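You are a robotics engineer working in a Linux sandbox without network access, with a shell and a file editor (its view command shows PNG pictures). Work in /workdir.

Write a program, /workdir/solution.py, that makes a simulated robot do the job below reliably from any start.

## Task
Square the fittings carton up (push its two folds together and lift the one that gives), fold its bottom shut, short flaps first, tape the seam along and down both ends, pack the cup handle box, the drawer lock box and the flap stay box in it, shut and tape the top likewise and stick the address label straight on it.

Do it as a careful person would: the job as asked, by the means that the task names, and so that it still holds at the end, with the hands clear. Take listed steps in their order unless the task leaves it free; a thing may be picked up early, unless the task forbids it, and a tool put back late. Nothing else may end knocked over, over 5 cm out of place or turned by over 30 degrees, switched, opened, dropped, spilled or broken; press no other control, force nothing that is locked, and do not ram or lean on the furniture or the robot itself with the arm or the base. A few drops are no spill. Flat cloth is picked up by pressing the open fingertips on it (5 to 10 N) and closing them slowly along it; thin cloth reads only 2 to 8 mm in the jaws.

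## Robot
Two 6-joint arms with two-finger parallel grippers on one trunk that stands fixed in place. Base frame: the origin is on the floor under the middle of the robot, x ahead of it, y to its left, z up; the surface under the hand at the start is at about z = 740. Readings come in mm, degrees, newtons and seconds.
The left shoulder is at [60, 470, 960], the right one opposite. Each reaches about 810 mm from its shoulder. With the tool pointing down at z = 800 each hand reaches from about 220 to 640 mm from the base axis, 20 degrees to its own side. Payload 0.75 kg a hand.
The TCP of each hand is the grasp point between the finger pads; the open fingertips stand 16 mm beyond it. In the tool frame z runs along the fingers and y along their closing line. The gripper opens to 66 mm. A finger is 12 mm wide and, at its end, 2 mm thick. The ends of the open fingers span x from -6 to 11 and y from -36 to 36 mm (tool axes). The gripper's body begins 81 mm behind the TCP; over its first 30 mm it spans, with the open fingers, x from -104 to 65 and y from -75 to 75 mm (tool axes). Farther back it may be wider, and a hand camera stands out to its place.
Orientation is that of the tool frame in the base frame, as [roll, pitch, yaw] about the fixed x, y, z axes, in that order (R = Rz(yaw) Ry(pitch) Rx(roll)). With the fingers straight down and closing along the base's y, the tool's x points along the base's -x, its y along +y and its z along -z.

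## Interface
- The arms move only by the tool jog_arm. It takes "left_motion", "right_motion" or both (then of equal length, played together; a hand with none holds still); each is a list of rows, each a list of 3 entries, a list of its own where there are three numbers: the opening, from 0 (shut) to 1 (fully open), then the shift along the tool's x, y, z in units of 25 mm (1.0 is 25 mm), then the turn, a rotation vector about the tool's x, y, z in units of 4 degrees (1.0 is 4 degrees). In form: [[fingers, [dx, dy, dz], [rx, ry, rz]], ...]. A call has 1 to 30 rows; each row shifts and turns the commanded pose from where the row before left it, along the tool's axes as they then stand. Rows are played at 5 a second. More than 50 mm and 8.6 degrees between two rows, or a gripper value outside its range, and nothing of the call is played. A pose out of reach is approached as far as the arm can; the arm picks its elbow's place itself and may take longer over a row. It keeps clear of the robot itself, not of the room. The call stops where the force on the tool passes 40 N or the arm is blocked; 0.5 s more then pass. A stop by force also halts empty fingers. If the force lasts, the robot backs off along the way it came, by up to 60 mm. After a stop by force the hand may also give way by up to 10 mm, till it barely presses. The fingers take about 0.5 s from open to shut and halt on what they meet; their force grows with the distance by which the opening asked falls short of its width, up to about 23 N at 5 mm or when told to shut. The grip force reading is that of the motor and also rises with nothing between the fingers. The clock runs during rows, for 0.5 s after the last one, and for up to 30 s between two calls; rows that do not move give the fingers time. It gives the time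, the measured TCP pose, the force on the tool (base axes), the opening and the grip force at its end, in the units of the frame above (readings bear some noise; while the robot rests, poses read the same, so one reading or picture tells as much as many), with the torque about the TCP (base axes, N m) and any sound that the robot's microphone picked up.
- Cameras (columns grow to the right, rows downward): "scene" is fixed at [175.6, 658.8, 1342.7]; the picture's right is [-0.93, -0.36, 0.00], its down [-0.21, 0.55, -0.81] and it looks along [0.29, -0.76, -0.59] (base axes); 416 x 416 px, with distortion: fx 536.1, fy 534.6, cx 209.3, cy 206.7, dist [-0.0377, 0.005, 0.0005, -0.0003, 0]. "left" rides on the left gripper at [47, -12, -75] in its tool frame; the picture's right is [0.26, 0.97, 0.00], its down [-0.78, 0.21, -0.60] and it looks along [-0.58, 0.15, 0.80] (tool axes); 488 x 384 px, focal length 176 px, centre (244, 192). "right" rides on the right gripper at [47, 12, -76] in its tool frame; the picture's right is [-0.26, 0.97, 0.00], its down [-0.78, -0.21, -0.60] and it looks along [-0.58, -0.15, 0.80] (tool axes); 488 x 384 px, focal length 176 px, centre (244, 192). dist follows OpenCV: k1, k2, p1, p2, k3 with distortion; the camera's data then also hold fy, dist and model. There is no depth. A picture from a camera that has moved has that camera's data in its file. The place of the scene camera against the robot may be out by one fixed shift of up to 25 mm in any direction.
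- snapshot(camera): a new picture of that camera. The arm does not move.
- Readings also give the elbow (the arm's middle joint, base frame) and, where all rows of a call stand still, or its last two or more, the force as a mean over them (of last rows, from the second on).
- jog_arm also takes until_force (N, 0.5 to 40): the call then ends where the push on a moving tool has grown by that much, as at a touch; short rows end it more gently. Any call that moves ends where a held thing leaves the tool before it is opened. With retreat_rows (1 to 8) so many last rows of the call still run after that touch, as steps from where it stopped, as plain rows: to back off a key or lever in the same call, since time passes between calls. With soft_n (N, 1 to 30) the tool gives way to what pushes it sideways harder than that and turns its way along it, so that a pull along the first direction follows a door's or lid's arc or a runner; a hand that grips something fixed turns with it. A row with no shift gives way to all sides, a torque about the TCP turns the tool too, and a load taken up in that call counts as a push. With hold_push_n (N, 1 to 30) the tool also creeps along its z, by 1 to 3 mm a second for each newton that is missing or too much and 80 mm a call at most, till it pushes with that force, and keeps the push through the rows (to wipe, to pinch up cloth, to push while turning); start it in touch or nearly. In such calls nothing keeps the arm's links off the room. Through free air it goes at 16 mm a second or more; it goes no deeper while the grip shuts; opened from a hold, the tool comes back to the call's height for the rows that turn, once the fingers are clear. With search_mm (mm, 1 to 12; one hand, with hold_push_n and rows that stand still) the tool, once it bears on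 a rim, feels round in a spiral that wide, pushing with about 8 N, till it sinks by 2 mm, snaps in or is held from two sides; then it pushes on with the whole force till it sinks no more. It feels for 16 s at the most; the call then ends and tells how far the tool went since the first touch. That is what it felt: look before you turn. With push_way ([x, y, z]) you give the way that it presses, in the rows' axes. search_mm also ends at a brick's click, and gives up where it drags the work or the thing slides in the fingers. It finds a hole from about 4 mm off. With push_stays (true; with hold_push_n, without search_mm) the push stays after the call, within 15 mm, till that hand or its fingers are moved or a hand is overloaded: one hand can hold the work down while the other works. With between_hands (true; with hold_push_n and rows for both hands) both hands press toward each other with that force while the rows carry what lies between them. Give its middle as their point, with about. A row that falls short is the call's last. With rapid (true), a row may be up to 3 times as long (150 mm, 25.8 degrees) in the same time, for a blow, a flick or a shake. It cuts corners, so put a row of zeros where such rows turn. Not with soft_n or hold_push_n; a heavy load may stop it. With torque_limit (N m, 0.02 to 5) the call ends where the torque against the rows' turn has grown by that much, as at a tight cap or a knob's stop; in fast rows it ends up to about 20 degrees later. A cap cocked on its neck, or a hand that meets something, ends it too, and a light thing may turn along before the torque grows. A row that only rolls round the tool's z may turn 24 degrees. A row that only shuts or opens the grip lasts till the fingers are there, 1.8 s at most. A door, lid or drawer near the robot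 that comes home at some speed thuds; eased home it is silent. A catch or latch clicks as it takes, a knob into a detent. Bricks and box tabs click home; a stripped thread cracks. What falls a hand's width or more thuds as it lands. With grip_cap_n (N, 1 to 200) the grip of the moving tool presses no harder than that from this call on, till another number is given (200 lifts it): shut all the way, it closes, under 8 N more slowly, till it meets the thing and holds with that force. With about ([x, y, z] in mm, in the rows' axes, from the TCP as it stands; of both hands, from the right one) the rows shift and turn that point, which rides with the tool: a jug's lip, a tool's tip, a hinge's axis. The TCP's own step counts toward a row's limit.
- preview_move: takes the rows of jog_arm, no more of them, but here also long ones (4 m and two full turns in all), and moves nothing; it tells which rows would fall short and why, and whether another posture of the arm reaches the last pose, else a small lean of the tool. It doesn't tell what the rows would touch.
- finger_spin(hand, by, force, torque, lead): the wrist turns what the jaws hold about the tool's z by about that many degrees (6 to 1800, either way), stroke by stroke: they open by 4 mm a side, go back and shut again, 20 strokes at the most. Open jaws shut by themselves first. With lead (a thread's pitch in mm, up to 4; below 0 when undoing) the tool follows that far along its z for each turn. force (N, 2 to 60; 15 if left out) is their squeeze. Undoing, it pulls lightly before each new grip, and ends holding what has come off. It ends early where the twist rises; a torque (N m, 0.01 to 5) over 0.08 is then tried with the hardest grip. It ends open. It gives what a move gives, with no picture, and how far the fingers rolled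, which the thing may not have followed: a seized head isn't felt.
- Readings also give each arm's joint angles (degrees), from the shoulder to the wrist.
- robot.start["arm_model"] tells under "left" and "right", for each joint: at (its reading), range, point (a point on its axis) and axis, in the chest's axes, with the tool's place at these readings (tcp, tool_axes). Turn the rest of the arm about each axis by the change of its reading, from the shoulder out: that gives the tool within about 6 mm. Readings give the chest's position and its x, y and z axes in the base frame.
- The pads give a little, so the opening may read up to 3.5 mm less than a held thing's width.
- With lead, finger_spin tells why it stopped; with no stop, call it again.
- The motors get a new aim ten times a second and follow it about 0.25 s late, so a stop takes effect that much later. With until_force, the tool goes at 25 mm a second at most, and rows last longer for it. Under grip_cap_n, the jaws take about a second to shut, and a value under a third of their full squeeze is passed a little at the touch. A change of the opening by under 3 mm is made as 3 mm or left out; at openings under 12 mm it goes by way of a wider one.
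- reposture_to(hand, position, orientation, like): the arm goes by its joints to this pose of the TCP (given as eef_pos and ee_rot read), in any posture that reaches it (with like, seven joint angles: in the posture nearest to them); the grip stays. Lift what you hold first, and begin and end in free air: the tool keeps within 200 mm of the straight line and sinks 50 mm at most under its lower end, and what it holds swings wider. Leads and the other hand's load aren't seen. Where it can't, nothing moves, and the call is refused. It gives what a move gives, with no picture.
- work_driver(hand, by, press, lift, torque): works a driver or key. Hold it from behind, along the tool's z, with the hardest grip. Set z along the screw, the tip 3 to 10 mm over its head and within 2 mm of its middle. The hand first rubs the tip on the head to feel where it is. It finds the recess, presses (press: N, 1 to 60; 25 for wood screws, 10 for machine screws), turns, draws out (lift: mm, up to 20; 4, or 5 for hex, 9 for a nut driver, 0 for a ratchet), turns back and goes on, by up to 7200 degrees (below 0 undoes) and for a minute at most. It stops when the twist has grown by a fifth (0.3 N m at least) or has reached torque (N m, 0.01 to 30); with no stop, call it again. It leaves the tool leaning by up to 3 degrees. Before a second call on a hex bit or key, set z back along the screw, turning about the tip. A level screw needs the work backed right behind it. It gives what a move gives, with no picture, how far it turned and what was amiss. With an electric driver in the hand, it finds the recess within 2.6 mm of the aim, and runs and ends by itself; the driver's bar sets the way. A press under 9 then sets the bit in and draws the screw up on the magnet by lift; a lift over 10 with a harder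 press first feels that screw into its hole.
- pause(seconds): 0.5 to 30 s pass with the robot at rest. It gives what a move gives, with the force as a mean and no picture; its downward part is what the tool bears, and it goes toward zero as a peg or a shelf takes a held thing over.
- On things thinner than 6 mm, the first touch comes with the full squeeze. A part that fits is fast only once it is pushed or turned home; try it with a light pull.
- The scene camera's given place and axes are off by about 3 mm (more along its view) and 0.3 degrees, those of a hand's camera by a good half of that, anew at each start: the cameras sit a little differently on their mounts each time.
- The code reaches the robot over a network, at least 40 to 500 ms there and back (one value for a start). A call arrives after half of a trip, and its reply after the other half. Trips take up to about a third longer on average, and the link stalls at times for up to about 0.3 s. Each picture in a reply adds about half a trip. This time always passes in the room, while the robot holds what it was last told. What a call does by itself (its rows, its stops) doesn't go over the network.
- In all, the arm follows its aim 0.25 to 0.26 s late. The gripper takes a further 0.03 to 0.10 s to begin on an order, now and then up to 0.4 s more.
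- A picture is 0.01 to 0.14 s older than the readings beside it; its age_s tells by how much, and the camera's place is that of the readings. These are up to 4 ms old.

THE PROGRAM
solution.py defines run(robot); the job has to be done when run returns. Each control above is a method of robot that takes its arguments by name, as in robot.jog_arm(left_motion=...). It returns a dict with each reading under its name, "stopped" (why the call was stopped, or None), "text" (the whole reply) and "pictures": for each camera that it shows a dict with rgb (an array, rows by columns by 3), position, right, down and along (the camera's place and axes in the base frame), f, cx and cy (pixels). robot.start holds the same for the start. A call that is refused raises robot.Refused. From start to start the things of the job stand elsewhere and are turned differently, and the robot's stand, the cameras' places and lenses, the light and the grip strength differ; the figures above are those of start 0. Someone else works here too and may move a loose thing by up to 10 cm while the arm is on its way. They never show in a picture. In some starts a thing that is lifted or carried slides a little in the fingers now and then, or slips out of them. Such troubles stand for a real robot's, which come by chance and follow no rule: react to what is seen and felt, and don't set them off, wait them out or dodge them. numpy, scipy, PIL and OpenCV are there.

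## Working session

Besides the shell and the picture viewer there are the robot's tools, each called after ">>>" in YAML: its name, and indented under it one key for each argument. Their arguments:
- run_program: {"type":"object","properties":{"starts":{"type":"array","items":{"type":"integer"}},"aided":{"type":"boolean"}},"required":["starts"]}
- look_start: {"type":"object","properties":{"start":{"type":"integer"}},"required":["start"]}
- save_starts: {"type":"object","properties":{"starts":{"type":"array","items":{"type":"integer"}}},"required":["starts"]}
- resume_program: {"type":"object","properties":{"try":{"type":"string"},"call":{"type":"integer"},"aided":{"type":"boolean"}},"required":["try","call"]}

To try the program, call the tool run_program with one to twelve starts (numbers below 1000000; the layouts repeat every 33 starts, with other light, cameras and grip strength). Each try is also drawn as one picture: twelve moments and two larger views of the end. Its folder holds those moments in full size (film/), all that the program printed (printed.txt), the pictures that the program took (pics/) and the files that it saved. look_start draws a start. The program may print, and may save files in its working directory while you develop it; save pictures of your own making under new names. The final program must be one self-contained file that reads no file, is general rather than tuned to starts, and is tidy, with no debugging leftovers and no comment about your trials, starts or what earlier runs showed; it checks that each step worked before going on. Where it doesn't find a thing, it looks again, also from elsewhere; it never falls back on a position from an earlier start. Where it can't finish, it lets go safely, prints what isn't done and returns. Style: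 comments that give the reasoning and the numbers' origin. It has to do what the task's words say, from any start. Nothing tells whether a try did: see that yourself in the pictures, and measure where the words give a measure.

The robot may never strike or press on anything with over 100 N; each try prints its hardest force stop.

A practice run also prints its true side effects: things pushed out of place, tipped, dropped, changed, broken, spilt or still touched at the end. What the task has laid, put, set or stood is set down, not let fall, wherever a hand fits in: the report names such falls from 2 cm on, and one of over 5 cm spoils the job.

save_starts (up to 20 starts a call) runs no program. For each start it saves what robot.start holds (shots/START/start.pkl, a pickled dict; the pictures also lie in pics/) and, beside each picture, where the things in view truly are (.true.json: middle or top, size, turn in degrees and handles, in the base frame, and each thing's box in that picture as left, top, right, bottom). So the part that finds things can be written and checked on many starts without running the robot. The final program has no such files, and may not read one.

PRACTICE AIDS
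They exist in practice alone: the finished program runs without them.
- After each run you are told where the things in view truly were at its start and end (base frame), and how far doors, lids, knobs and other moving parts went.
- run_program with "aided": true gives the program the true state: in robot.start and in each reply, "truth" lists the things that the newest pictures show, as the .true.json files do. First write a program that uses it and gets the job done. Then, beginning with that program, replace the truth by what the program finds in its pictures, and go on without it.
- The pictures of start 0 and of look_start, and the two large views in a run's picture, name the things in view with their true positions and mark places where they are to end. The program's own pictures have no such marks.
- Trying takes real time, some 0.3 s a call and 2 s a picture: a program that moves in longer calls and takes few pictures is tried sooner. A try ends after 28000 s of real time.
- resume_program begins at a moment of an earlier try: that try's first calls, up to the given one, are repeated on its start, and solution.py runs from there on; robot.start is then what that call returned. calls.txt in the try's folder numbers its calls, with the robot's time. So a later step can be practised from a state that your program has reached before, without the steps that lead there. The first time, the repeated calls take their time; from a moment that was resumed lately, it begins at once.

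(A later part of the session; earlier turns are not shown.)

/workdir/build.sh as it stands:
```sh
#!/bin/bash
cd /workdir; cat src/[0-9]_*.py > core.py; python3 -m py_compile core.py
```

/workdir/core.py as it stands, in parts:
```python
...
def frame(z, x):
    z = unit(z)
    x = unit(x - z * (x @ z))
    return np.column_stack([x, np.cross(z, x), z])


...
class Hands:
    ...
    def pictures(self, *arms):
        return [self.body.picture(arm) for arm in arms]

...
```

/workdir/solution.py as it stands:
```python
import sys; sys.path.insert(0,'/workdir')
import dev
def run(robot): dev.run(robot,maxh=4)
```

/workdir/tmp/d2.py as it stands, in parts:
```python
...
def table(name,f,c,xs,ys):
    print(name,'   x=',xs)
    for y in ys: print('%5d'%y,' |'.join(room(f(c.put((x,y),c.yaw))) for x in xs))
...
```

```bash
cd /workdir && cat src/7_run.py; cat dev.py
```

```text
# The short flaps swing down to 55 from the carton's middle, so two boxes lie side by side within that, and the
# third on top of them. For each: how far along the carton it is lowered and where it is then pushed to, how far
# across it the fingertips are, the height of what it rests on, and the hand's tilt, which lifts its housing
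# over the long flap. The box is let go with its lower end on the floor.
PACKING = {"red": (27, 27, 32, 747, 25), "blue": (-30, -19, 32, 747, 25), "green": (0, 0, 15, 787, 8)}


class Job(Taper):
    taped = labelled = False
    centrings = 0

    def __init__(self, robot):
        super().__init__(robot)
        self.boxes, self.carton = {}, None

    def stowing(self, carton, colour):
        box, (first, last, across, floor, tilt) = self.boxes[colour], PACKING[colour]
        height = floor + (box.length / 2 + OFF_MIDDLE) * sin(tilt) + (box.height - DEPTH) * cos(tilt)

        def at(along, up=0, gap=0):   # rolled so that the fingers' rail stays between the short flaps
            R = turn(carton.n, (along - last) / 4) @ lean(carton.n, 25 if up > 100 else tilt)
            return Aim(point(carton.middle + along * carton.u + across * carton.n, height + up), R, gap)

        above, free = at(first, 985 - height), box.width + 8
        return [({self.left: aims}, mm) for aims, mm in (
            ([Aim(above.p + 220 * carton.u, lean(heading(-40), 0), 0), above], 30), ([at(first, 45)], 15), ([at(first, 8)], 6),
            ([at(first, 2), at(last), at(last, -6), at(last, -6)], 4), ([at(last, -6, free)] * 3, 6), ([at(last, 985 - height, free)], 20))]

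    def look_inside(self, colour):
        """The box, if it is in the carton. Both short flaps show from above, which places the carton best along its length."""
        carton, arm = self.carton, self.left
        self.rest(self.right)
        self.rise(arm, 944)
        views = self.look({arm: self.vantage(arm, carton.middle, bearing(carton.n), 5, 150)})
        self.carton = carton.put(carton.middle + carton.u * ((find_carton(views, carton).middle - carton.middle) @ carton.u), carton.yaw)
        with suppress(Hitch):
            box = find_box(views, colour, self.screen, floor=PACKING[colour][3])
            return box if carton.block().distance(box.at()) == 0 else None

    def stow(self, colour):
        arm = self.left
        self.rest(arm)
        self.locate(colour)
        if not self.packing_grips(colour, self.boxes[colour]):
            self.park(colour)
        box, script = self.boxes[colour], self.stowing(self.carton, colour)
        self.body.enter({self.right: self.vantage(self.right, self.carton.middle, 90, 45, 350)})
        self.take(colour, min(self.packing_grips(colour, box), key=lambda way: abs(wrap(box.yaw + way + 20))), OFF_MIDDLE)
        grip, (outside, above), self.guesses = arm.aim, script[0][0][arm], (self.carton,)
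        try:
            self.move({arm: [grip.moved(Z * 90), outside, above]}, 30, holding=box.width)
            self.body.trim(arm)
            tips, axes = self.body.pose(arm)
            held = tips + (CORNERS * (box.length + 20, box.width, box.height) + (OFF_MIDDLE, 0, box.height / 2 - DEPTH)) @ axes.T
            self.check_carton(self.pictures(*self.arms), [held])
            for plan, mm in script[1:3]:
                self.move(plan, mm, holding=box.width)
                self.settle(arm)
        except Hitch:
            if self.body.gap(arm) > box.width - 9:
                self.rise(arm, 985)
                self.move({arm: [outside, grip.moved(Z * 90), grip.moved(Z * 15)]}, 25)
                self.move({arm: grip}, 5)
            raise
        self.perform(script[3:])

    def centre(self, box):
        """The top box has 8 mm to spare from either short flap: it is gripped again and moved to the middle."""
        arm, carton = self.left, self.carton
        way = heading(carton.yaw - 90 + wrap(box.yaw - carton.yaw + 90, 180))
        grip = Aim(box.at(z=765 + box.height) + way * (22 - (box.at() - carton.middle) @ carton.n), lean(way, 15), JAWS)
        goal = Aim(point(carton.middle + 22 * carton.n, grip.p[2]), lean(carton.n, 15), 0)
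        self.guesses = (carton,)
        self.approach({arm: [grip.moved(Z * 140), grip.moved(Z * 30)]}, mm=15)
        self.move({arm: grip}, 8)
        self.grip(arm)
        self.move({arm: [grip.moved(Z * 6).opened(0), goal.moved(Z * 6)]}, 4)
        self.settle(arm)
        self.move({arm: [goal, *[goal.opened(JAWS)] * 3]}, 4)
        self.move({arm: goal.moved(Z * 140).opened(JAWS)}, 20)

    def pack(self):
        colour = next(iter(self.boxes))
        if self.in_place([*(partial(self.stowing, colour=other) for other in self.boxes), self.folding_short], (305, -20), 90):
            box, carton = self.look_inside(colour), self.carton
            if not box:
                self.stow(colour)
            elif colour == "green" and 3.5 < abs((box.at() - carton.middle) @ carton.u) < 25 and self.centrings < 3:
                self.centrings += 1
                self.centre(box)
            else:
                del self.boxes[colour]

    def peeling(self, pitch, side):
        way = heading(self.feeder.yaw)
        end = self.feeder.at(-83, 0, 815)
        return [({self.left: [pinch(end + along * way + up * Z, way, tilt, gap, side) for along, up, tilt, gap in stations]}, mm) for stations, mm in (
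            ([(-60, 70, pitch + 10, 26), (-25, 10, pitch, 26)], 35), ([(-10, 0, pitch, 26), (14, -1, pitch, 26)], 8),
            ([(14, -1, pitch, 0)] * 4, 8), ([(-15, 5, pitch, 0)], 5), ([(-50, 50, pitch, 0), (-70, 130, 30, 0)], 8))]

    def labelling(self, carton, side):
        way = -carton.u
        end = carton.top + 33 * carton.n + 57 * way

        def lay(angle, up=0, gap=0, back=0):
            return pinch(end - way * (100 * cos(angle) + back) + Z * (100 * sin(angle) + up), way, 50, gap, side)

        def dab(along, up, force=0, gap=0):
            return Aim(end - along * way + up * Z, lean(heading(carton.yaw - 35), 35), gap, -force * Z)

        return [({self.left: [lay(60, 50), lay(60, 30)], self.right: [dab(-70, 90), dab(-50, 60)]}, 35),
                ({self.left: [lay(angle) for angle in (60, 48, 30, 15, 7)]}, 6),
                ({self.right: [dab(15, 28), dab(15, 12), dab(15, 2)]}, 10),
                ({self.left: [lay(7, 0, 13)] * 3 + [lay(7, 2, 13, 35)]}, 4),
                ({self.left: [lay(7, 80, 13, 90)]}, 30),
                # Pressed down point by point, for rubbing would drag the carton along.
                ({self.right: [dab(*station, gap) for gap, alongs in ((0, (15, 45, 75, 105)), (40, range(96, 17, -13))) for along in alongs
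                               for station in ((along, 12, 0), (along, 3, 6), (along, 3, 6), (along, 12, 0))]}, 10),
                ({self.right: [dab(0, 90)]}, 30)]

    def peels(self):
        """The pitches and sides from which the left hand can take the label, and the room that it needs for each."""
        routes = {(pitch, side): route(self.peeling(pitch, side), self.left) for pitch in (20, 27, 35, 42) for side in (1, -1)}
        return {way: hand(aims) for room in (15, 3) for way, aims in routes.items()
                if reachable(self.left, aims, room) and self.plate.distance(hand(aims)) > 4}

    def see_feeder(self):
        arm, feeder = self.left, self.feeder
        self.rest(*self.arms)
        views = self.look({arm: self.vantage(arm, feeder.at(-40, 0, 815), feeder.yaw, 15, 150)})
        self.feeder = find_feeder(views, (feeder.x - 110, feeder.x + 110), (feeder.y - 110, feeder.y + 110))
        return label_on_feeder(views[0], self.feeder)

    def peel(self, pitch, side):
        arm, script = self.left, self.peeling(pitch, side)
        self.body.enter({arm: route(script, arm)})
        self.approach(script[0][0])
        self.perform(script[1:])

    def stick(self, side):
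        for _ in range(3):
            script = self.labelling(self.carton, side)
            self.body.enter({arm: route(script, arm) for arm in self.arms})
            self.approach(script[0][0])
            views = self.pictures(*self.arms)
            held = self.left.aim.p + (CORNERS * (100, 70, 130) + 55 * Z) @ self.left.aim.R.T
            if still_there(views, self.carton, [held]):
                break
            self.carton = find_carton(views, self.carton, behind=[held])
        self.guesses = (self.carton,)
        self.perform(script[1:2])
        *above, touch = script[2][0][self.right]
        self.approach({self.right: above}, mm=10)
        self.perform(shifted(script[3:], {self.right: Z * self.bear({self.right: touch}, 4)[self.right]}))

    def label(self):
        if not self.see_feeder():
            raise Failure("the address label is lost")
        peels = self.peels()

        def way_past(carton):
            return next((way for way, swept in peels.items() if carton.block().distance(swept) > 8
                         and self.fits(self.labelling(carton, way[1]))), None)

        if way_past(self.carton) or self.in_place([lambda carton: way_past(carton) and self.labelling(carton, way_past(carton)[1])], (340, -150), 120):
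            pitch, side = way_past(self.carton)
            self.peel(pitch, side)
            self.stick(side)
            carton = self.see(behind=[self.carton.top + CORNERS * (170, 130, 2) @ turn(Z, self.carton.yaw).T])
            skew = label_skew(self.views, carton)
            if abs(skew) > 5:
                print(f"The label is {abs(skew):.0f} degrees off straight.")
            self.labelled = True

    def put_gun_back(self):
        self.rest(*self.arms)
        self.shift_gun(self.gun_home)
        self.rest(self.right)

    def next_step(self):
        """What the carton, as it is seen, needs next."""
        carton, self.grasp = self.see(), self.usual_grasp
        if carton.lying:
            self.taped, self.creased, self.strips = False, False, 0
            return self.square if carton.shear < 70 else self.roll
        if carton.lower_shut and self.boxes:
            return self.pack
        if carton.short < 45 or not self.creased:
            return self.true_up if abs(carton.shear - 90) > 7 else self.fold_short_flaps
        if min(carton.long_left, carton.long_right) < 20:
            return self.fold_long_flaps
        self.taped = self.taped or self.is_taped()
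        if not self.taped:
            return self.tape
        if not carton.lower_shut:
            return self.roll
        return None if self.labelled else self.label

    def undone(self):
        if not (self.carton and self.carton.lower_shut):
            yield "squaring, shutting and taping the carton's bottom"
        yield from (f"packing the {BOX_NAMES[colour]}" for colour in self.boxes or (() if self.carton else BOXES))
        if not (self.carton and self.carton.lower_shut and self.taped):
            yield "shutting and taping the top"
        yield "putting the tape gun back" if self.labelled else "the label"

    def prepare(self):
        self.attempt(self.survey)
        self.clear_the_way()
        if self.gun.y > STAND.y + 20:
            self.rest(*self.arms)
            self.attempt(self.shift_gun, STAND)
        self.rest(*self.arms)
        self.guesses = (self.carton,)

    def finish(self):
        for _ in range(60):
            step = self.attempt(self.next_step)
            if not step:
                return self.attempt(self.put_gun_back)
            with suppress(Hitch):
                self.attempt(step, tries=1)
                self.plate = PLATE
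        raise Hitch("too many steps have gone wrong")


def pinch(p, way, pitch, gap, side):
    """The fingers point along `way` and down by the pitch, one above the other."""
    return Aim(p, frame(way * cos(pitch) - Z * sin(pitch), side * np.cross(Z, way)), gap)


def run(robot):
    job = Job(robot)
    try:
        job.prepare()
        job.finish()
    except (Hitch, Failure) as trouble:
        job.withdraw()
        print(f"Stopped, for {trouble}. Not done: {', '.join(job.undone())}.")
"""development harness around core.py: logs calls, pictures, truth; checkpoints for resume"""
import sys,os,pickle,glob,traceback,time
sys.path.insert(0,'/workdir')
import numpy as np, cv2, core
np.set_printoptions(precision=1,suppress=True,linewidth=160)
LOG=None; TAP=None
def say(*a):
    global LOG
    if LOG is None: LOG=open('log.txt','w',buffering=1)
    print(*a,file=LOG)
class Tap:
    def __init__(s,robot,n=0):
        global TAP; TAP=s
        s.robot=robot; s.start=robot.start; s.Refused=robot.Refused; s.n=n; s.truth={}; s.fresh={}; s.out=open('calls.pkl','wb'); s.note('start',{},s.start); s.body=None
        os.makedirs('my',exist_ok=True)
    def note(s,name,k,r):
        s.fresh={t['name']:t for t in r.get('truth') or []}; s.truth.update(s.fresh)
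        pickle.dump((s.n,name,k,r),s.out); s.out.flush()
    def __getattr__(s,name):
        def f(**k):
            try: r=getattr(s.robot,name)(**k)
            except s.Refused as e: say('   REFUSED',name,e); raise
            s.n+=1; s.note(name,k,r)
            if name=='snapshot': cv2.imwrite(f"my/{s.n:03d}_{k['camera']}.png",r['pictures'][k['camera']]['rgb'][:,:,::-1])
            if r.get('stopped'): say('   STOP',r['stopped'][:110])
            for key in r:
                if 'out of reach' in key or key=='heard': say('  ',key[:24],r[key])
            return r
        return f
def line(b,arms,tag=''):
    r=b.reply
    say(f"#{TAP.n} {tag}t{r['clock']:.0f}",' | '.join(f"{a.name[0]} {a.aim.p.round().astype(int)} e{b.lag(a).round().astype(int)} F{np.round(r.get(a.name+'_mean force',r[a.name+'_wrist_force'])).astype(int)} o{b.gap(a):.0f}" for a in arms))
_move=core.Body.move
def move(s,plan,*a,**k):
    try: return _move(s,plan,*a,**k)
    finally: line(s,list(plan))
core.Body.move=move
def load(run):
    d=run if os.path.isdir(run) else glob.glob(f'/workdir/runs/{run}*')[0]; f=open(d+'/calls.pkl','rb'); L=[]
    while True:
        try: L.append(pickle.load(f))
        except EOFError: return L

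# ---- job harness
def tstate():
    o=[]
    if not TAP: return ""
    for n,t in sorted(TAP.fresh.items()):
        if 'now' in t: o.append(n.replace('fittings carton ','').replace(' flap','').replace(' bottom','B').replace(' top','T').replace(' wall','W')+'=%g'%round(t['now']))
    t=TAP.fresh.get('fittings carton inside')
    return (f"in{np.round(t['top']).astype(int)} {t['yaw']:.0f} " if t else '')+' '.join(x for x in o if not x.endswith(('=0','=-0')))
def logged(name,extra=None):
    f=getattr(core,name)
    def g(*a,**k):
        try: r=f(*a,**k)
        except core.Hitch as e: say('  ',name,'FAILED',e,AGREE[-1:]); overlay(name); raise
        say('  ',name,np.round(np.array(r,float),1),extra(a,r) if extra else ''); overlay(name); return r
    setattr(core,name,g)
def tr(n):
    t=TAP and TAP.truth.get(n); return f"true {t['handles'][0] if 'handles' in t else t['centre']} {t['yaw']} {t.get('tilt')}" if t else ''
AGREE=[]
_ag=core.Match.agreement
LASTM=[]
def ag(s,n): r=_ag(s,n); AGREE.append(r); LASTM[:]=[s,n]; return r
def overlay(name):
    if not LASTM or not TAP: return
    m,n=LASTM; ims=[]
    for v,l in list(zip(m.views,m.layers))[:4]:
        a=v.rgb[:,:,::-1].copy(); cv2.drawContours(a,cv2.findContours(v.outline(*m.shape(n)),cv2.RETR_LIST,cv2.CHAIN_APPROX_NONE)[0],-1,(0,255,0),1)
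        ims.append(np.vstack([a[::1],cv2.cvtColor(((l+1)*127).astype(np.uint8),cv2.COLOR_GRAY2BGR)]))
    cv2.imwrite(f'my/ov_{TAP.n:03d}_{name}.jpg',np.hstack(ims)); LASTM.clear()
core.Match.agreement=ag
REF=[]
_rf=core.Match.refine
def rf(s,g,*a,**k): r=_rf(s,g,*a,**k); REF.append((r-np.array(g,float))[:3].round(1)); return r
core.Match.refine=rf
last=lambda:'agree %.2f '%AGREE[-1]
logged('find_carton',lambda a,r:last()+tstate()); logged('find_box',lambda a,r:last()+a[1]+' '+tr(core.BOX_NAMES[a[1]])); logged('find_gun',lambda a,r:last()+tr('red tape gun'))
logged('find_feeder',lambda a,r:last()+tr('label feeder')); logged('find_table'); logged('calibrate'); logged('still_there',lambda a,r:last()+str(REF[-1]))
_fg=core.find_grasp
def fg(*a):
    try: r=_fg(*a)
    except core.Hitch: say('   find_grasp FAILED',AGREE[-1:]); overlay('grasp'); raise
    R=a[2]@r[1].T; say('   find_grasp',r[0].round(1),core.rotation_vector(r[1]@core.Taper.usual_grasp[1].T).round(1),last(),'handle',(a[1]-R@r[0]).round(),tr('red tape gun')); overlay('grasp'); return r
core.find_grasp=fg
for n in ('label_skew','label_on_feeder','tape_seen'):
    if hasattr(core,n): logged(n,lambda a,r,n=n:(last() if AGREE else '')+tr('address label' if 'label' in n else 'red tape gun'))
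def checkpoint(job,tag):
    b=job.body; r=b.robot; b.robot=None; reply=b.reply; b.reply={k:v for k,v in reply.items() if k!='pictures'}; views=job.__dict__.pop('views',None)
    os.makedirs('cp',exist_ok=True); pickle.dump(job,open(f'cp/{TAP.n}.pkl','wb')); b.robot=r; job.views=views
    say(f'== CP {TAP.n} {tag} t{reply["clock"]:.0f}')
_next=core.Job.next_step; SEEN=[]
def next_step(s):
    checkpoint(s,''); r=_next(s); say('== STEP',r and r.__name__)
    SEEN.append(r and r.__name__)
    if r and (r.__name__ in STOP or TAP.n>LIMIT or SEEN[-(12):]==[r.__name__]*(12)): raise SystemExit
    return r
next_step.__name__='next_step'; core.Job.next_step=next_step
_wd=core.Hands.withdraw; HITCHES=[]
def withdraw(s):
    say('== HITCH',repr(sys.exc_info()[1])); HITCHES.append(1)
    if len(HITCHES)>MAXH: raise SystemExit
    _wd(s)
core.Hands.withdraw=withdraw
STOP=(); LIMIT=10**6; MAXH=3
def run(robot,resume=None,stop=(),maxh=3,limit=10**6,then=None):
    global STOP,MAXH,LIMIT; STOP,MAXH,LIMIT=stop,maxh,limit
    try:
        if resume:
            job=pickle.load(open(glob.glob(f'/workdir/runs/{resume[0]}*/cp/{resume[1]}.pkl')[0],'rb')); job.body.robot=Tap(robot,resume[1]); job.rise=job.body.rise
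            job.gun,job.gun_home=(g._replace(lie=0) if g and g[3]==1 else g for g in (job.gun,job.gun_home))
            then(job) if then else job.finish()
        else: core.run(Tap(robot))
    except SystemExit: say('== stopped')
    except Exception: say(traceback.format_exc()[-600:])
```

```bash
cd /workdir && cat src/5_carton.py
```

```text
TOUCH = 746.0   # leaning fingertips touch the table at this height
TAPING_PLACE = (355, -132), 140   # in the middle of the places where the wrists have room for the whole strip


def route(script, arm):
    return [aim for plan, _ in script for aim in plan.get(arm, ())]


def shifted(script, by):
    return [({arm: [aim.moved(by.get(arm, 0)) for aim in aims] for arm, aims in plan.items()}, mm) for plan, mm in script]


class Folder(Bench):
    """Moving and folding the carton. A script is a list of (plan, mm a row): its first plan leads through
    free air to just short of the carton. Scripts depend on the carton's place alone, so they also serve to
    find a place where the hands can do them."""

    guesses = ()      # the states that the carton may be in, if it has been touched since it was last seen
    creased = False   # whether the upper short flaps have been creased
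    holder = None     # the hand that must hold its short flap down
    alarms = 0
    shifts = 0        # how often it has been moved for the step in hand

    def see(self, behind=()):
        """Looks at the carton from both ends."""
        if self.guesses:
            block = self.guesses[0].block()
            target, way = block.at(z=TABLE + max(block.height - 70, 0)), np.clip(wrap(block.yaw - 100, 180) + 100, 70, 135)
            self.views = self.look({arm: self.vantage(arm, target, way + 90 + 90 * arm.side, 40) for arm in self.arms})
            self.carton, self.guesses = find_carton(self.views, *self.guesses, behind=behind), ()
        return self.carton

    def fits(self, script, *arms):
        return script and all(self.clear(aims) and reachable(arm, aims, 4) for arm in arms or self.arms if (aims := route(script, arm)))

    def suits(self, carton, *scripts):
        """It stands with its middle well on the table but short of the leaflet at the back, touches nothing,
        and the hands can do these scripts."""
        rim = carton.block().rim()
        return (self.near_edge + (65 if carton.lying else 80) < carton.x < max(self.near_edge + 140, 410)
                and all(thing.distance(rim) > 8 for thing in self.obstacles())
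                and all(self.fits(script(carton)) for script in scripts))

    def place_for(self, scripts, xy, yaw):
        """The place nearest to xy that suits, if possible with 8 mm to spare, which is how well the carton can be set down."""
        @cache
        def suits(dx, dy, by):
            return self.suits(self.carton.put(np.add(xy, (dx, dy)), yaw + by), *scripts)

        places = sorted(product(range(-64, 121, 8), range(-200, 161, 8), (0, 8, -8)), key=lambda place: size(np.multiply(place, (1, 1, 8))))
        for spare, (dx, dy, by) in product((8, 0), places):
            if all(suits(dx + a * spare, dy + b * spare, by) for a, b in ((0, 0), (1, 0), (-1, 0), (0, 1), (0, -1))):
                return self.carton.put(np.add(xy, (dx, dy)), yaw + by)
        raise Hitch("there is no room to work on the carton")

    def in_place(self, scripts, xy, yaw):
        """Whether the carton lies well for these scripts. If not, it is moved towards a place where it does."""
        carton = self.carton
        shifts, self.shifts = self.shifts, 0
        if abs(wrap(carton.yaw - yaw)) < 12 and self.suits(carton, *scripts):
            return True
        shut = bool(carton.long_left + carton.long_right > 20)
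        goal = self.place_for(scripts + [lambda there: self.sliding(there, there)] * shut, xy, carton.yaw + wrap(yaw - carton.yaw))
        if size(np.subtract(goal, carton)[:3] * (1, 1, 2)) < 4 * shifts:   # it comes no nearer than this
            return True
        self.shifts = shifts + 1
        if carton.shear < 60:
            self.drag_carton(goal)
        elif carton.lying:
            scripts = [self.carrying(carton, goal, (90, 90) if carton.lower_shut else (-90, -90), (0, 0), 25 * Z + off * carton.n)
                       for off in (0, 18, -18, 34)]
            self.work(next(filter(self.fits, scripts), scripts[-1]), goal)
        elif shut:
            self.slide(goal)
        else:
            self.work(self.towing(carton, goal), goal)
        return False

    def begin(self, script, *outcomes):
        """Goes to the beginning of a script and makes sure that the carton is still there."""
        plan = script[0][0]
        self.rest(*(arm for arm in self.arms if arm not in plan))
        self.guesses = (self.carton,)
        self.body.enter({arm: route(script, arm) for arm in plan})
        self.approach(plan)
        self.check_carton(self.pictures(*plan))
        self.guesses = *outcomes, self.carton

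    def check_carton(self, views, behind=()):
        """From close by and half hidden it may seem to be a centimetre off, so each alarm in a row is harder to raise."""
        self.alarms += 1
        demand(still_there(views, self.carton, behind, 4 + 8 * self.alarms), "the carton has been moved")
        self.alarms = 0

    def perform(self, script, **options):
        for plan, mm in script:
            self.move(plan, mm, 5, **options)

    def work(self, script, *outcomes):
        self.begin(script, *outcomes)
        self.perform(script[1:])

    # ---- moving it

    def drag_carton(self, goal):
        """The flat carton is drawn by its top. Two hands turn it by 50 degrees at a time;
        if the left one can't reach, the right one fetches it."""
        carton, by = self.carton, np.clip(goal.yaw - self.carton.yaw, -50, 50)
        top, goal = TABLE + 10, goal._replace(yaw=carton.yaw + by)
        middles = {share: carton.towards(goal, share).middle for share in np.linspace(0, 1, 5)}
        routes = {arm: self.pressing(arm, [middle + 100 * arm.side * heading(90 + by * (share - 0.5)) for share, middle in middles.items()],
                                     top, tilts=(30, 45, 55, 15)) for arm in self.arms}
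        if not all(routes.values()):
            routes, goal = {self.right: self.pressing(self.right, middles.values(), top)}, goal._replace(yaw=carton.yaw)
            demand(routes[self.right], "the carton is out of reach")
        self.begin([({arm: [aims[0].moved(Z * 90)] for arm, aims in routes.items()}, 35)], goal)
        self.drag(routes, 5)

    def sliding(self, carton, goal):
        """With its long flaps folded it has no handle: the fingers stand astride two opposite corners."""
        def corner(arm, share, out=0, up=0):
            there, (tilt, camera_up) = carton.towards(goal, share), leans[arm]
            reach = (there.u * LONG + diagonal * SHORT * heading(there.yaw - there.shear)) * arm.side / 2
            return Aim(there.middle + reach + unit(reach) * (out - 11) + Z * (up - 10), lean(-unit(reach), tilt, camera_up), 30)

        for diagonal in (1, -1):
            options = {arm: product((40, 25, 55), (False, True)) for arm in self.arms}
            leans = {arm: next(options[arm]) for arm in self.arms}
            while all(leans.values()):
                script = [(self.both(corner, (0, 22, 130), (0, 22)), 30), (self.both(corner, (0,)), 8),
                          (self.both(corner, *zip(np.linspace(0, 1, 7)[1:])), 12), (self.both(corner, (1, 22)), 12),
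                          (self.both(corner, (1, 22, 130)), 35)]
                unfit = [arm for arm in self.arms if not self.fits(script, arm)]
                if not unfit:
                    return script
                leans.update({arm: next(options[arm], None) for arm in unfit})
        return None

    def slide(self, goal):
        """In one go, or else to a stage from which the hands can take it on by its other corners."""
        stages = [self.carton.towards(goal._replace(x=goal.x + out / share), share) for out in (0, 15, 30) for share in (1, 0.6, 0.3, 0.05)]
        scripts = [(stage, script) for stage in stages if self.suits(stage) and (script := self.sliding(self.carton, stage))]
        demand(scripts, "the carton's corners are out of reach")
        stage, script = next(((stage, script) for stage, script in scripts if self.sliding(stage, goal)), scripts[0])
        self.work(script, stage)

    def towing(self, carton, goal):
        """The right hand pinches the near long flap. That turns an open carton without shearing it."""
        def pinch(share, up, gap):
            there = carton.towards(goal, share)
            return Aim(there.top - there.n * 77 + Z * (42 + up), lean(there.u, tilt), gap)

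        for tilt in (0, 15, 30):
            script = [({self.right: [pinch(*station) for station in stations]}, mm) for stations, mm in (
                ([(0, 75, 40), (0, 45, 40)], 35), ([(0, 0, 40)], 15), ([(0, 0, 0)] * 3, 15),
                ([(share, 0.5, 0) for share in np.linspace(0, 1, 7)[1:]], 15), ([(1, 0, 33)] * 3, 15), ([(1, 70, 33)], 30))]
            if self.fits(script):
                break
        return script

    def carrying(self, carton, goal, rolls, lifts, hold):
        """The open fingertips of both hands clamp the short walls, `hold` off their middle, and carry the carton
        or roll it about the line between them, just clear of the table. The hands come in `lifts` off the level;
        from about 15 degrees on they hold far less well."""
        corners = np.concatenate(carton.parts()) - carton.middle - hold
        end = goal.middle + turn(Z, goal.yaw - carton.yaw) @ turn(carton.u, rolls[1] - rolls[0]) @ hold

        def clamp(arm, share, up, apart, force=0):
            roll, lift = (a + (b - a) * share for a, b in (rolls, lifts))
            u, lowest = carton.towards(goal, share).u, (corners @ turn(carton.u, roll - rolls[0])[2]).min()
            p = point((carton.middle + hold) * (1 - share) + end * share, TABLE - lowest + up)
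            return Aim(p + u * arm.side * apart, turn(u, roll) @ lean(-u * arm.side, 90 - lift), JAWS, -u * arm.side * force)

        return [(self.both(clamp, (0, 80, 150), (0, 0, 135)), 35),
                (self.both(clamp, (0, 0, 116), (0, 0, 112, 15)), 8),
                (self.both(clamp, *((share, 12, 112, 15) for share in np.linspace(0, 1, 7))), 12),
                (self.both(clamp, (1, 0, 112, 15)), 6),
                (self.both(clamp, (1, 0, 112), (1, 0, 140)), 10),
                (self.both(clamp, (1, 110, 170)), 35)]

    def rolled(self, carton):
        """A quarter turn: the tube onto its top flaps, and once its bottom is taped, back and over onto that."""
        if carton.lying:
            return carton._replace(lying=0, shear=90, yaw=90)
        return Carton(carton.x, carton.y, 90, lying=1, lower_shut=1)

    def rolling(self, carton, goal=None):
        """Fingertips spread along the 150 mm of the walls hold the open tube square; across them, it would fold up.
        When it lies it is held high, for the fingers' rail then stands on end."""
        hold = carton.lying * (25 * Z + 20 * carton.lower_shut * carton.n)
        first = -90 if carton.lying and not carton.lower_shut else 90
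        return self.carrying(carton, goal or self.rolled(carton), (first, 0), (0, 12), hold)

    def roll(self):
        if self.in_place([self.rolling], (320, -165), 90):
            carton, rolled = self.carton, self.rolled(self.carton)
            # As it is stood up, it is also taken as far as can be towards the middle, where the flaps are folded.
            goals = [rolled.put((max(315, self.near_edge + 92), y), 90) for y in np.arange(-40, carton.y, -20) if carton.lying]
            goal = next((goal for goal in goals if self.suits(goal) and self.fits(self.rolling(carton, goal))), rolled)
            self.work(self.rolling(carton, goal), goal)

    # ---- squaring it

    def squaring(self, carton):
        """The left fingertips hold one fold on the table, the right ones push against the other and lift it.
        The creases spring back by 45 degrees, so the walls are bent on to their stop at 135: the hands keep
        squeezing the two folds together while the carton rocks up on the fold between them."""
        u, first = carton.u, max(carton.shear - 5, 0)
        held = point(carton, TOUCH + 1.5) + u * (112 + 75 * cos(carton.shear))
        pivot = point(held - u * 222, 744)

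        def press(arm, angle, inwards, up=0):
            if arm is self.left:
                return Aim(held - u * min(inwards if angle == first else 10, 10) + Z * up, lean(-u, 48), JAWS)
            return Aim(pivot + Z * (max(151 * sin(angle), 3.5) + up) + u * (inwards - 151 * cos(angle)), lean(u, 40), JAWS)

        def squeeze(arm, angle, rocked, lift, inwards=3, up=0):
            wall, foot = Z * sin(angle - rocked) - u * cos(angle - rocked), pivot - 12 * u - Z
            folds = foot + 222 * (u * cos(rocked) + Z * sin(rocked)) + 7 * wall, foot + 150 * wall
            along = unit(folds[1] - folds[0]) * inwards
            if arm is self.left:
                R = lean(-u, 90 - lift)
                return Aim(folds[0] + along + 6 * R[:, 0] + Z * up, R, JAWS)
            return Aim(folds[1] - along + Z * up / 3, lean(u, 40 + 0.7 * rocked), JAWS)

        lifting = ((10, 20), (20, 20), (30, 20), (40, 15), (50, 5), (70, 0), (85, 0), (97, 0))
        return [(self.both(press, (first, -14, 120), (first, -14, 25)), 35),
                (self.both(press, (first, -14)), 8),
                (self.both(press, (first, 10)), 5),
                (self.both(press, *(station for station in lifting if station[0] > first)), 8),
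                (self.both(squeeze, (104, 6, 33), (112, 12, 22), (122, 17, 12), (132, 21, 6), (137, 22, 5, 8)), 7),
                (self.both(squeeze, (125, 15, 14), (112, 7, 28), (100, 1, 38), (90, 0, 40, 0), (84, 0, 40, -10)), 7),
                (self.both(squeeze, (84, 0, 40, -55, 150)), 35)]

    def square(self):
        def opened(carton, shear=83):
            return carton.put(point(carton, 0) + carton.u * (75 * (cos(carton.shear) - cos(shear)) - 12), carton.yaw)._replace(shear=shear)

        def rolling(carton):   # even if it has wandered 12 mm towards the robot
            return self.rolling(opened(carton._replace(x=carton.x - 12)))

        if self.in_place([self.squaring, rolling], (335, -230), 90):
            script = self.squaring(self.carton)
            self.begin(script, opened(self.carton), opened(self.carton, 35))
            if self.carton.shear < 15:
                # The folds are only 7 mm thick, so the fingertips feel for the table.
                # Then they keep just off it: leaning as they do, they would dig in.
                self.bear({arm: aims[0] for arm, aims in script[1][0].items()}, 3)
                script = shifted(script, {arm: Z * (self.body.pose(arm)[0][2] - TOUCH) for arm in self.arms})
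                self.approach({arm: [aims[0].moved(Z * 8), aims[0].moved(Z)] for arm, aims in script[1][0].items()}, mm=5)
            self.perform(script[2:] if self.carton.shear < 15 else script[1:])

    def truing(self, carton):
        """Fingers astride the two sharp corners of the standing tube push these together, 12 degrees past square."""
        def corner(arm, off, out=0, up=0):
            diagonal = carton.u * (LONG + SHORT * sin(off)) + carton.n * SHORT * cos(off) * (1 if carton.shear < 90 else -1)
            way = unit(diagonal) * arm.side
            return Aim(carton.middle + way * (size(diagonal) / 2 - 10 + out) + Z * (28 + up), lean(-way, 62), 30)

        off = abs(carton.shear - 90)
        return [(self.both(corner, (off, 50, 90), (off, 35)), 35),
                (self.both(corner, (off,), (-12,), (0, 10)), 6),
                (self.both(corner, (0, 35), (0, 60, 100)), 30)]

    def true_up(self):
        if self.in_place([self.truing], (345, -150), 120 if self.carton.shear < 90 else 60):
            self.work(self.truing(self.carton), self.carton._replace(shear=90))

    # ---- folding the flaps

    def folding_short(self, carton):
        """Each hand's inner finger folds a short flap in. A flap springs back to about half the angle that it was
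        bent to, so the jaws then straddle the wall and pinch the flap against it: from 165 degrees it ends level."""
        def straddle(arm, out, up, gap=56, tilt=0, push=np.zeros(2)):
            way = carton.u * arm.side
            R = turn(np.cross(Z, way), tilt)
            return Aim(carton.middle + way * out + Z * (HINGE_SHORT + up) + R @ way * gap / 2, R @ lean(carton.n, 0), gap,
                       -way * push[0] - Z * push[1])

        def fold(arm, angle):
            far, face = 50 - angle / 8, np.array([cos(angle), sin(angle)])
            return straddle(arm, *(111 - far * sin(angle), far * cos(angle)) + 4 * face, 56, 18 - angle / 7, 3 * face)

        return [(self.both(straddle, (160, 110, 56, 18), (140, 55, 56, 18)), 35),
                (self.both(straddle, (121, 50, 56, 18)), 10),
                (self.both(fold, *zip(range(15, 91, 15))), 10),
                (self.both(straddle, (71, -10), (71, -33)), 8),
                (self.both(straddle, (86, -33, 30), *[(99, -33, 14)] * 3), 4),
                (self.both(straddle, (71, -33), (71, -33), (71, 37), (100, 110, 56, 20)), 10)]

    def fold_short_flaps(self):
        if self.in_place([self.folding_short], (325, -60), 90):
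            script = self.folding_short(self.carton)
            self.begin(script, self.carton._replace(short=88))
            self.perform(script[1:-1])
            # A box in its way keeps a flap from being creased far enough: then the jaws stay wider.
            widest = max(self.arms, key=self.body.gap)
            self.holder = widest if self.body.gap(widest) > 18 else None
            self.perform(script[-1:])
            self.creased = True

    def folding_long(self, carton):
        """Both long flaps at once, so that the pushes cancel: they take 7 N each, and the carton weighs about 1 N.
        But a short flap that stands over 8 degrees high jams them. Then one hand holds that flap level, and the
        carton with it, while the other folds a long flap over it and holds that for the second one."""
        holder, other = self.holder, self.arms[self.holder is self.left]

        def on_flap(arm, angle, force, far, off=4):
            out = carton.n * arm.side
            way, face = Z * cos(angle) - out * sin(angle), out * cos(angle) + Z * sin(angle)
            return Aim(carton.middle + Z * HINGE_LONG + out * 77 + way * far + face * (off + angle / 30), lean(-Y * arm.side, 45), 0, -face * force)

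        def fold(arms, *stations):
            return {arm: [on_flap(arm, *station) for station in stations] for arm in arms}

        def folding(*arms):
            return [(fold(arms, (angle, 7.5 * min(angle / 12, 1), 64 - angle / 10)), 6) for angle in (0, 10, 18, 27, 38, 50, 63, 77, 90)]

        def hold(*stations):
            return {holder: [Aim(carton.middle + (80 * carton.u + 25 * carton.n) * holder.side + Z * (HINGE_SHORT + 2 + up),
                                 lean(-carton.u * holder.side, 25), 0, -force * Z) for up, force in stations]}

        ready = (0, 0, 125, 30), (0, 0, 62, 30)
        leaving = fold(self.arms, (90, 5, 55), (75, 4, 55), (60, 2, 55), (40, 0, 55, 8), (30, 0, 70, 40)), 10
        if not holder:
            return [(fold(self.arms, *ready), 35), *folding(*self.arms), leaving]
        return [(hold((110, 0), (45, 0)) | fold([other], *ready), 35), (hold((15, 0), (0, 18)), 6),
                *folding(other), (fold([other], (90, 18, 55)), 6),
                (hold((0, 0), (110, 0)), 20), (fold([holder], *ready), 35), *folding(holder), leaving]

    def fold_long_flaps(self):
        """The carton is first turned to where it will be taped, for with these flaps folded it is harder to move."""
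        if self.in_place([self.folding_long, self.taping], *TAPING_PLACE):
            script, n, extra = self.folding_long(self.carton), self.carton.n, 0.0
            self.begin(script, self.carton._replace(long_left=47, long_right=47))
            for plan, mm in script[1:]:
                self.move({arm: [aim._replace(push=aim.push - n * extra * (arm is self.left) * (aim.push @ n < -1)) for aim in aims]
                           for arm, aims in plan.items()}, mm)
                # The left arm is pushed across its first joint, which is soft: it adds 0.14 N for each mm that it trails.
                extra += 0.14 * self.body.lag(self.left) @ n * (self.left.aim.push @ n < -1)
                self.creased = abs(self.body.force(self.right) @ n) < 18
                demand(self.creased, "the long flaps jam on the short ones")
```

```bash
cd /workdir && cat src/6_tape.py; cat sm.sh tl.sh lz.sh rs.sh
```

```text
HANDLE = 24.0   # the gun's handle, between the jaws
# Where the gun is picked up. Nearer by, the leaning hand would touch the robot;
# turned less, the wrist would have to pass through straight.
STAND = Gun(410, -650, 15)
TIPPING_PLACE = Gun(380, -570, -15)   # where the hand can lean far over to either side


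class Taper(Folder):
    """The tape gun, in the right hand."""

    # Where the fingertips are on the gun, in its axes. The hand leans towards the head, so that the gun
    # can hang from it; from a grip straight across the handle it would swing down and creep out.
    usual_grasp = grasp = np.array([41.0, 0, -18]), lean(X, 45, camera_up=True)
    strips = 0        # how many have been begun on this end of the carton
    gun_home = None   # where it lay before it was first touched

    def see_gun(self):
        arm, gun = self.right, self.gun
        views = self.look({arm: self.vantage(arm, point(gun, TABLE) + 70 * heading(gun.yaw), gun.yaw, 0, 260)})
        try:
            self.gun = find_gun(views, self.carton, gun)
        except Hitch:
            self.gun = find_gun(self.sweep(arm), self.carton)
        self.gun_home = self.gun_home or self.gun

    def on_handle(self, gun, up=0, gap=JAWS):
        """From above; with the hand the other way round if the gun, as last seen, points back at the robot."""
        p, R = gun.pose()
        p = p + R[:, 0] * LIES[gun.lie][3]
        return Aim(point(p, max(p[2] - 21, TABLE + 8) + up), lean(heading(gun.yaw), 0, abs(wrap(self.gun.yaw)) > 115), gap)

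    def tipping(self, gun, tipped):
        """The hand rolls it past its balance: that is at 26 degrees when it stands on edge, at 66 when it lies on its face."""
        (p, R), grip = gun.pose(), self.on_handle(gun)
        for share in np.linspace(0, 0.55 if tipped.lie in (FLAT, FACE_DOWN) else 0.88, 5)[1:]:
            q, Q = between((p, R), tipped.pose(), share)
            q[2] = TABLE + 4 - (np.concatenate(GUN + [LOOSE_END]) @ Q[2]).min()
            aim = Aim(q + Q @ R.T @ (grip.p - p), Q @ R.T @ grip.R, JAWS)
            yield aim.moved(Z * max(TABLE + 8 - hand([aim])[:, 2].min(), 0)).opened(0)

    def handle_gun(self, there, lie):
        """Draws the gun there by its handle, and tips it if it is to lie another way. The open hand
        comes upright before it rises, or its lower finger would take the handle along."""
        arm, gun, end = self.right, self.gun, there._replace(lie=lie)
        aims = [self.on_handle(there, 1, 0), *(self.tipping(there, end) if there.lie != lie else ())]
        leaving = [self.on_handle(end, up) for up in (2, 130)]
        self.body.enter({arm: [self.on_handle(gun, 130), self.on_handle(gun), *aims, *leaving]})
        self.approach({arm: self.on_handle(gun, 55)})
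        self.gun = find_gun(self.pictures(arm), self.carton, gun)
        if self.gun.lie == gun.lie and size(np.subtract(self.gun, gun)[:2]) < 30:
            self.move({arm: self.on_handle(self.gun)}, 15)
            self.grip(arm)
            self.move({arm: aims}, 12, 5, holding=HANDLE)
            self.gun = end
            self.grip(arm, JAWS)
            self.move({arm: leaving}, 25)
        self.rise(arm, 1000)

    def shift_gun(self, goal):
        """If it has fallen some other way up, it is first turned back, a quarter at a time; a raised handle is pressed down."""
        for _ in range(7):
            self.see_gun()
            gun, place = self.gun, goal if self.gun.lie == FLAT else TIPPING_PLACE
            by = wrap(place.yaw - gun.yaw)
            if gun.lie == FLAT and size(np.subtract(gun, goal)[:2]) < 15 and abs(by) < 8:
                return
            there = Gun(*place[:2], gun.yaw + np.clip(by, -90, 90), HEAD_UP if gun.lie == HANDLE_UP else gun.lie)
            self.handle_gun(there, there.lie if abs(by) > 90 else HEAD_UP if gun.lie == FACE_DOWN else FLAT)
        raise Hitch("the tape gun won't lie where it should")

    def gun_at(self, p, R, gap=0):
        return Aim(p + R @ self.grasp[0], R @ self.grasp[1], gap)

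    def roller_at(self, p, way, angle, push=np.zeros(3)):
        """The roller's middle at p, rolling along `way`; at -90 degrees the gun hangs straight down."""
        R = frame(np.cross(Z, way), way * cos(angle) + Z * sin(angle))
        aim = self.gun_at(p - R @ ROLLER, R)
        return aim._replace(push=push, at=p - aim.p)

    def raising(self, gun):
        """Up by the handle while the head stays on the table, then low over it and round towards the carton."""
        p, R = gun.pose()
        head = point(p + R[:, 0] * 248, TABLE)
        swing = [self.gun_at(head + Q @ (p - head) + Z * min(angle, 3) - R[:, 0] * max(1.5 * angle - 30, 0), Q @ R)
                 for angle in range(0, 61, 10) for Q in [turn(R[:, 1], angle)]]
        return swing, [swing[-1].moved(30 * Z - 20 * R[:, 0])] + [
            self.roller_at(np.array([x, y, z]), heading(way), angle)
            for x, y, z, way, angle in ((480, -540, 790.0, -30, -80), (440, -480, 800.0, 30, -90), (450, -400, 800.0, 90, -90))]

    def reaching(self, gun):
        grip, way = self.gun_at(*gun.pose(), JAWS), heading(gun.yaw)
        return [Aim(grip.p + 110 * Z + 35 * way, lean(way, 20, camera_up=True), JAWS), grip.moved(35 * Z), grip]

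    def take_gun(self):
        arm = self.right
        self.shift_gun(STAND)
        above, near, grip = self.reaching(self.gun)
        self.body.enter({arm: [above, near, grip, *sum(self.raising(self.gun), [])]})
        self.approach({arm: near}, mm=20)
        self.move({arm: grip}, 10, rest=2)
        self.grip(arm)
        demand(abs(self.body.gap(arm) - HANDLE + 2) < 5, "the tape gun isn't in the jaws")
        (p, R), (tips, axes) = self.gun.pose(), self.body.pose(arm)
        self.grasp = (tips - p) @ R * (1, 0, 1), R.T @ grip.R
        swing, carry = self.raising(self.gun)
        self.move({arm: swing[1:]}, 15, 4, holding=HANDLE)
        arm.load = 3.5, (np.array([120, 15, 0]) - self.grasp[0]) @ self.grasp[1]   # its weight is mostly the roll's
        self.move({arm: carry}, 30, 6, holding=HANDLE)

    def check_grasp(self, views):
        self.grasp = find_grasp(views, *self.body.pose(self.right), self.grasp, self.carton.parts())

    def lay_gun_down(self):
        """If it has slid in the jaws it is laid so much farther out, so that the hand ends where it began. The hand
        leans no more than it did then, or its housing would meet the table: that turns the gun back in the jaws."""
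        arm = self.right
        with suppress(Hitch):
            self.check_grasp(self.pictures(arm))
        x, y, _ = point(self.gun, 0) + heading(self.gun.yaw) * max(self.usual_grasp[0][0] - self.grasp[0][0], 0)
        self.gun = self.gun._replace(x=x, y=y)
        swing, carry = self.raising(self.gun)
        self.grasp = np.array([self.grasp[0][0], 0, self.usual_grasp[0][2]]), self.usual_grasp[1]
        above, near, grip = self.reaching(self.gun)
        swing = [Aim(point(aim.p, max(aim.p[2], grip.p[2])), grip.R if aim.R[2, 2] > grip.R[2, 2] else aim.R) for aim in swing]
        self.move({arm: carry[::-1]}, 30, 6, holding=HANDLE)
        arm.load = 0.0, np.zeros(3)
        self.move({arm: swing[::-1]}, 15, 4, holding=HANDLE)
        self.grip(arm, JAWS)
        self.move({arm: [near, above]})

    def taping(self, carton):
        """The left hand holds the flaps shut, at first astride the seam and then beside it. The roller, 12 in radius,
        runs up one end wall, along the seam and down the other; the tape takes hold from about 5 N on. The gun leans
        more and more ahead, so that the roller meets the far wall and the blade stays off the tape."""
        u, n, top = carton.u, carton.n, carton.top

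        def astride(up, force=0):
            return Aim(top + 80 * u + up * Z, lean(-u, 40), JAWS, -force * Z)

        def beside(up, force=0, along=20, across=52):
            return Aim(top + along * u + across * n + up * Z, lean(heading(carton.yaw + 115), 55), 0, -force * Z)

        def roll(*stations):
            return {self.right: [self.roller_at(top + along * u + up * Z, u, angle, force * (u * cos(way) + Z * sin(way)))
                                 for along, up, angle, force, way in stations]}

        return [({self.left: [astride(65)]}, 35),
                (roll((-170, -58, -90, 0, 0), (-137, -58, -90, 0, 0)), 15),
                ({self.left: [astride(40, 5), astride(20, 12), astride(10, 12)]}, 8),
                (roll((-124, -58, -90, 0, 0), (-120, -58, -90, 8, 0)), 4),
                (roll((-120, -20, -90, 8, 0), (-120, -8, -90, 8, 0)), 8),
                # The push eases at the corner, or the roller would shoot over it and the blade cut.
                (roll((-122, -2, -90, 5, 0), (-124, 6, -90, 3, 0), (-123, 17, -90, 2, 0), (-113, 16, -90, 2, -45), (-100, 12, -90, 8, -90)), 4),
                (roll((-20, 12, -90, 8, -90)), 10),
                ({self.left: [astride(10), astride(60), beside(90, 0, 100, 90), beside(25)]}, 30),
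                ({self.left: [beside(4, 12)]}, 8),
                (roll((30, 12, -115, 8, -90), (80, 12, -145, 8, -90)), 16),
                (roll((100, 12, -145, 8, -90), (122, 10, -145, 6, -90), (124, -8, -145, 8, 180)), 5),
                (roll((124, -47, -145, 8, 180)), 5),
                # Tipping the gun back brings the blade onto the tape.
                (roll(*((124, -50, angle, 7, 180) for angle in (-136, -130, -124, -116))), 8),
                (roll((150, -50, -116, 0, 0), (160, 50, -100, 0, 0), (-170, 50, -90, 0, 0)), 30),
                ({self.left: [beside(4), beside(90, 0, 60, 100)]}, 30)]

    def run_tape(self, carton):
        """The roller has to keep within 15 mm of the seam, or the tape doesn't take."""
        arm, shift, views = self.right, np.zeros(3), self.pictures(self.right, self.left)
        self.check_carton(views[1:])
        self.check_grasp(views)
        script = self.taping(carton)
        demand(self.grasp[0][0] > 15 and reachable(arm, route(script, arm), 0), "the tape gun has slid too far in the jaws")
        self.approach({arm: script[1][0][arm][-1]})
        self.guesses, self.body.heard = (carton._replace(long_left=90, long_right=90), carton), ""
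        self.perform(script[2:3])
        for plan, mm in script[3:5]:
            shift = self.roll_along(plan[arm], mm, shift)
        demand("rip" in self.body.heard, "the tape doesn't come off the roll")
        self.strips += 1
        for plan, mm in script[5:]:
            if arm not in plan:
                self.move(plan, mm, 4)
                continue
            if plan[arm][0].push[2] < -1:   # the gun that leans at 35 degrees falls back by 0.7 of what it gives upwards
                shift = shift + carton.u * (0.7 * max(-shift[2], 0) - shift @ carton.u)
            shift = self.roll_along(plan[arm], mm, shift)

    def roll_along(self, aims, mm, shift):
        """One stretch. The gun pries the jaws apart as it is pressed, so the roller is then fed in by as much as the
        hand has overshot. A hand that is held back at a corner takes it again, wider. Gives the shift from here on."""
        arm, n, first, last = self.right, self.carton.n, aims[0].push, aims[-1].push
        for _ in range(4):
            self.move({arm: [aim.moved(shift) for aim in aims]}, mm, 4, holding=HANDLE)
            if size(np.cross(first, last)) < 1 or self.body.lag(arm) @ unit(first) > -8:
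                break
            shift = shift - 8 * unit(last)
        else:
            raise Hitch("the roller won't go round the corner")
        shift = shift - 0.7 * n * (self.body.lag(arm) @ n + shift @ n)   # back towards the seam
        for _ in range(4 * (size(last) > 7.5)):
            beyond = self.body.lag(arm) @ unit(last)
            if abs(beyond) < 1.5:
                break
            shift = shift + beyond * unit(last)
            demand(shift @ unit(last) < 32, "the roller has lost the carton")
            self.move({arm: aims[-1].moved(shift)}, 4, holding=HANDLE)
        return shift

    def tape(self):
        if self.in_place([self.taping], *TAPING_PLACE):
            arm, carton, self.guesses = self.right, self.carton, (self.carton,)
            self.rest(*self.arms)
            self.take_gun()
            script = self.taping(carton)
            try:
                self.approach(script[0][0])
                self.approach(script[1][0], holding=HANDLE)
                self.run_tape(carton)
            except Hitch:
                if self.body.gap(arm) > HANDLE - 9:
                    self.rest(self.left)
                    clear = self.taping(carton)[-2][0][arm][-1]
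                    self.move({arm: [Aim(point(arm.aim.p, arm.aim.p[2] + 60) - arm.aim.push * 3, arm.aim.R), clear]}, 15, holding=HANDLE)
                    self.lay_gun_down()
                raise
            self.lay_gun_down()

    def is_taped(self):
        """After three strips it is enough that the flaps stay shut."""
        return self.carton.long_left > 80 and (self.strips >= 3 or min(tape_seen(self.views, self.carton)) > 0.8)
#!/bin/bash
# sm.sh run... : one-line step history + hitches
for r in "$@"; do for d in $(ls -d /workdir/runs/${r}*); do echo "$(basename $d): $(grep '^== \(CP\|STEP\|HITCH\|stopped\)\|Traceback\|Error' $d/log.txt | sed -E "s/== CP ([0-9]+).*/\1/; s/== STEP /:/; s/== HITCH Hitch\((.*)\)/ !!\1 /; s/fold_//; s/_flaps//" | cut -c1-120 | tr '\n' ' ' | sed 's/ :/:/g')"; done; done
#!/bin/bash
# tl.sh run cp [skip] [count]: log from a checkpoint on, terse
d=$(ls -d /workdir/runs/${1}* | sort | tail -1); n=$(grep -n "== CP $2 " $d/log.txt | head -1 | cut -d: -f1)
tail -n +$((n+${3:-0})) $d/log.txt | sed 's/  */ /g; s/\[ /[/g; s/\. / /g; s/\.\]/]/g; s/ o66//g; s/ t[0-9]* / /' | sed -E "s/ (back|front|left|right)B=(90|89)//g; s/ (left|right)W=[0-9]+//g" | awk '/^ heard/{sub(/^ heard /,""); gsub(/, /,""); h=" <"$0">"; next} {print substr($0,1,'${W:-120}') h; h=""}' | head -${4:-40}
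#!/bin/bash
# lz.sh run : terse log on stdout
d=$(ls -d /workdir/runs/${1}* | sort | tail -1); sed 's/  */ /g; s/\[ /[/g; s/\. / /g; s/\.\]/]/g; s/ o66//g; s/ t[0-9]* / /' $d/log.txt | sed -E "s/ (back|front|left|right)[BT]=(90|89|-?[0-9])\b//g; s/ (left|right)W=[0-9]+//g; s/np.float64//g"
#!/bin/bash
# rs.sh run call [extra args] : make solution.py resume
cd /workdir; ./build.sh; cat > solution.py <<F
import sys; sys.path.insert(0,'/workdir')
import dev
def run(robot): dev.run(robot,resume=('$1',$2),${3:-maxh=0})
F
```

```bash
cd /workdir && cat > src/0_head.py <<'EOF'
"""Makes up the fittings carton, packs three boxes in it, tapes it and labels it.

The hands first survey the table. Marks that both cameras see give the errors of the joints' readings, so
that all later moves are made in the true base frame. Things are found by laying the outlines of their
shapes over the colours in the pictures.

From then on the program looks at the carton, does the step that its state calls for, and looks again: so
each step is checked by the next look, and after a slip or a shove the work goes on from what is there.

Lengths are in mm, angles in degrees, forces in newtons. The sizes of things are measured on the things.
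"""
EOF
./build.sh; cp core.py solution.py; for r in 096_start161 096_start157 096_start159 096_start155; do ./sm.sh $r | cut -c1-900; done
```

```text
096_start161: 68:square 84:square 100:square 117:square 144:roll 162:short 179:long 191:long 208:tape 260:roll 273:roll 284:roll 296:roll 311:pack 326:pack 357:pack 363:pack  !!'stopped in row 4 (left hand): the force on the tool passed its limit at 58 N (the readings are from after the stop); 387:pack 418:pack 424:pack 451:pack 457:short 467:long 479:long 496:tape 546:label 585:None 
096_start157: 68:square 83:square 108:roll 126:short 144:long 156:long 173:tape 225:tape 277:tape 329:roll 342:roll 353:roll 365:roll 380:pack 395:pack 425:pack 431:pack 462:pack 468:pack 499:pack 505:short 515:long 527:long 539:long 556:tape 609:label 649:None 
096_start159:  !!'the thing has left the fingers'  98:square 124:roll 142:short 160:long 172:long 189:tape  !!'the thing has left the fingers'  215:tape  !!"the right hand can't work at [ 649. -414.  878.]"  242:tape 308:roll 321:roll 332:roll 347:roll 359:pack 374:pack 404:pack 410:pack  !!'the thing has left the fingers'  435:pack 465:pack 471:pack 501:pack 507:short 517:long 529:long 559:tape 611:label 649:None 
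096_start155: 99:square 112:square 127:square 152:roll  !!"row 4 (row 4: the arm would meet the robot's body; short by 7.0 mm and 1.0 degrees)"  175:roll 188:roll 200:short 217:long 229:long 246:tape 297:roll 310:roll 321:roll  !!'row 2 (row 2: joint 6 at its end (1 is at the shoulder); short by 7.0 mm and 1.0 degrees)'  339:roll 354:pack 369:pack 399:pack 405:pack 436:pack 442:pack 473:pack 479:short 488:long 500:long 517:tape 568:label 605:None 
```

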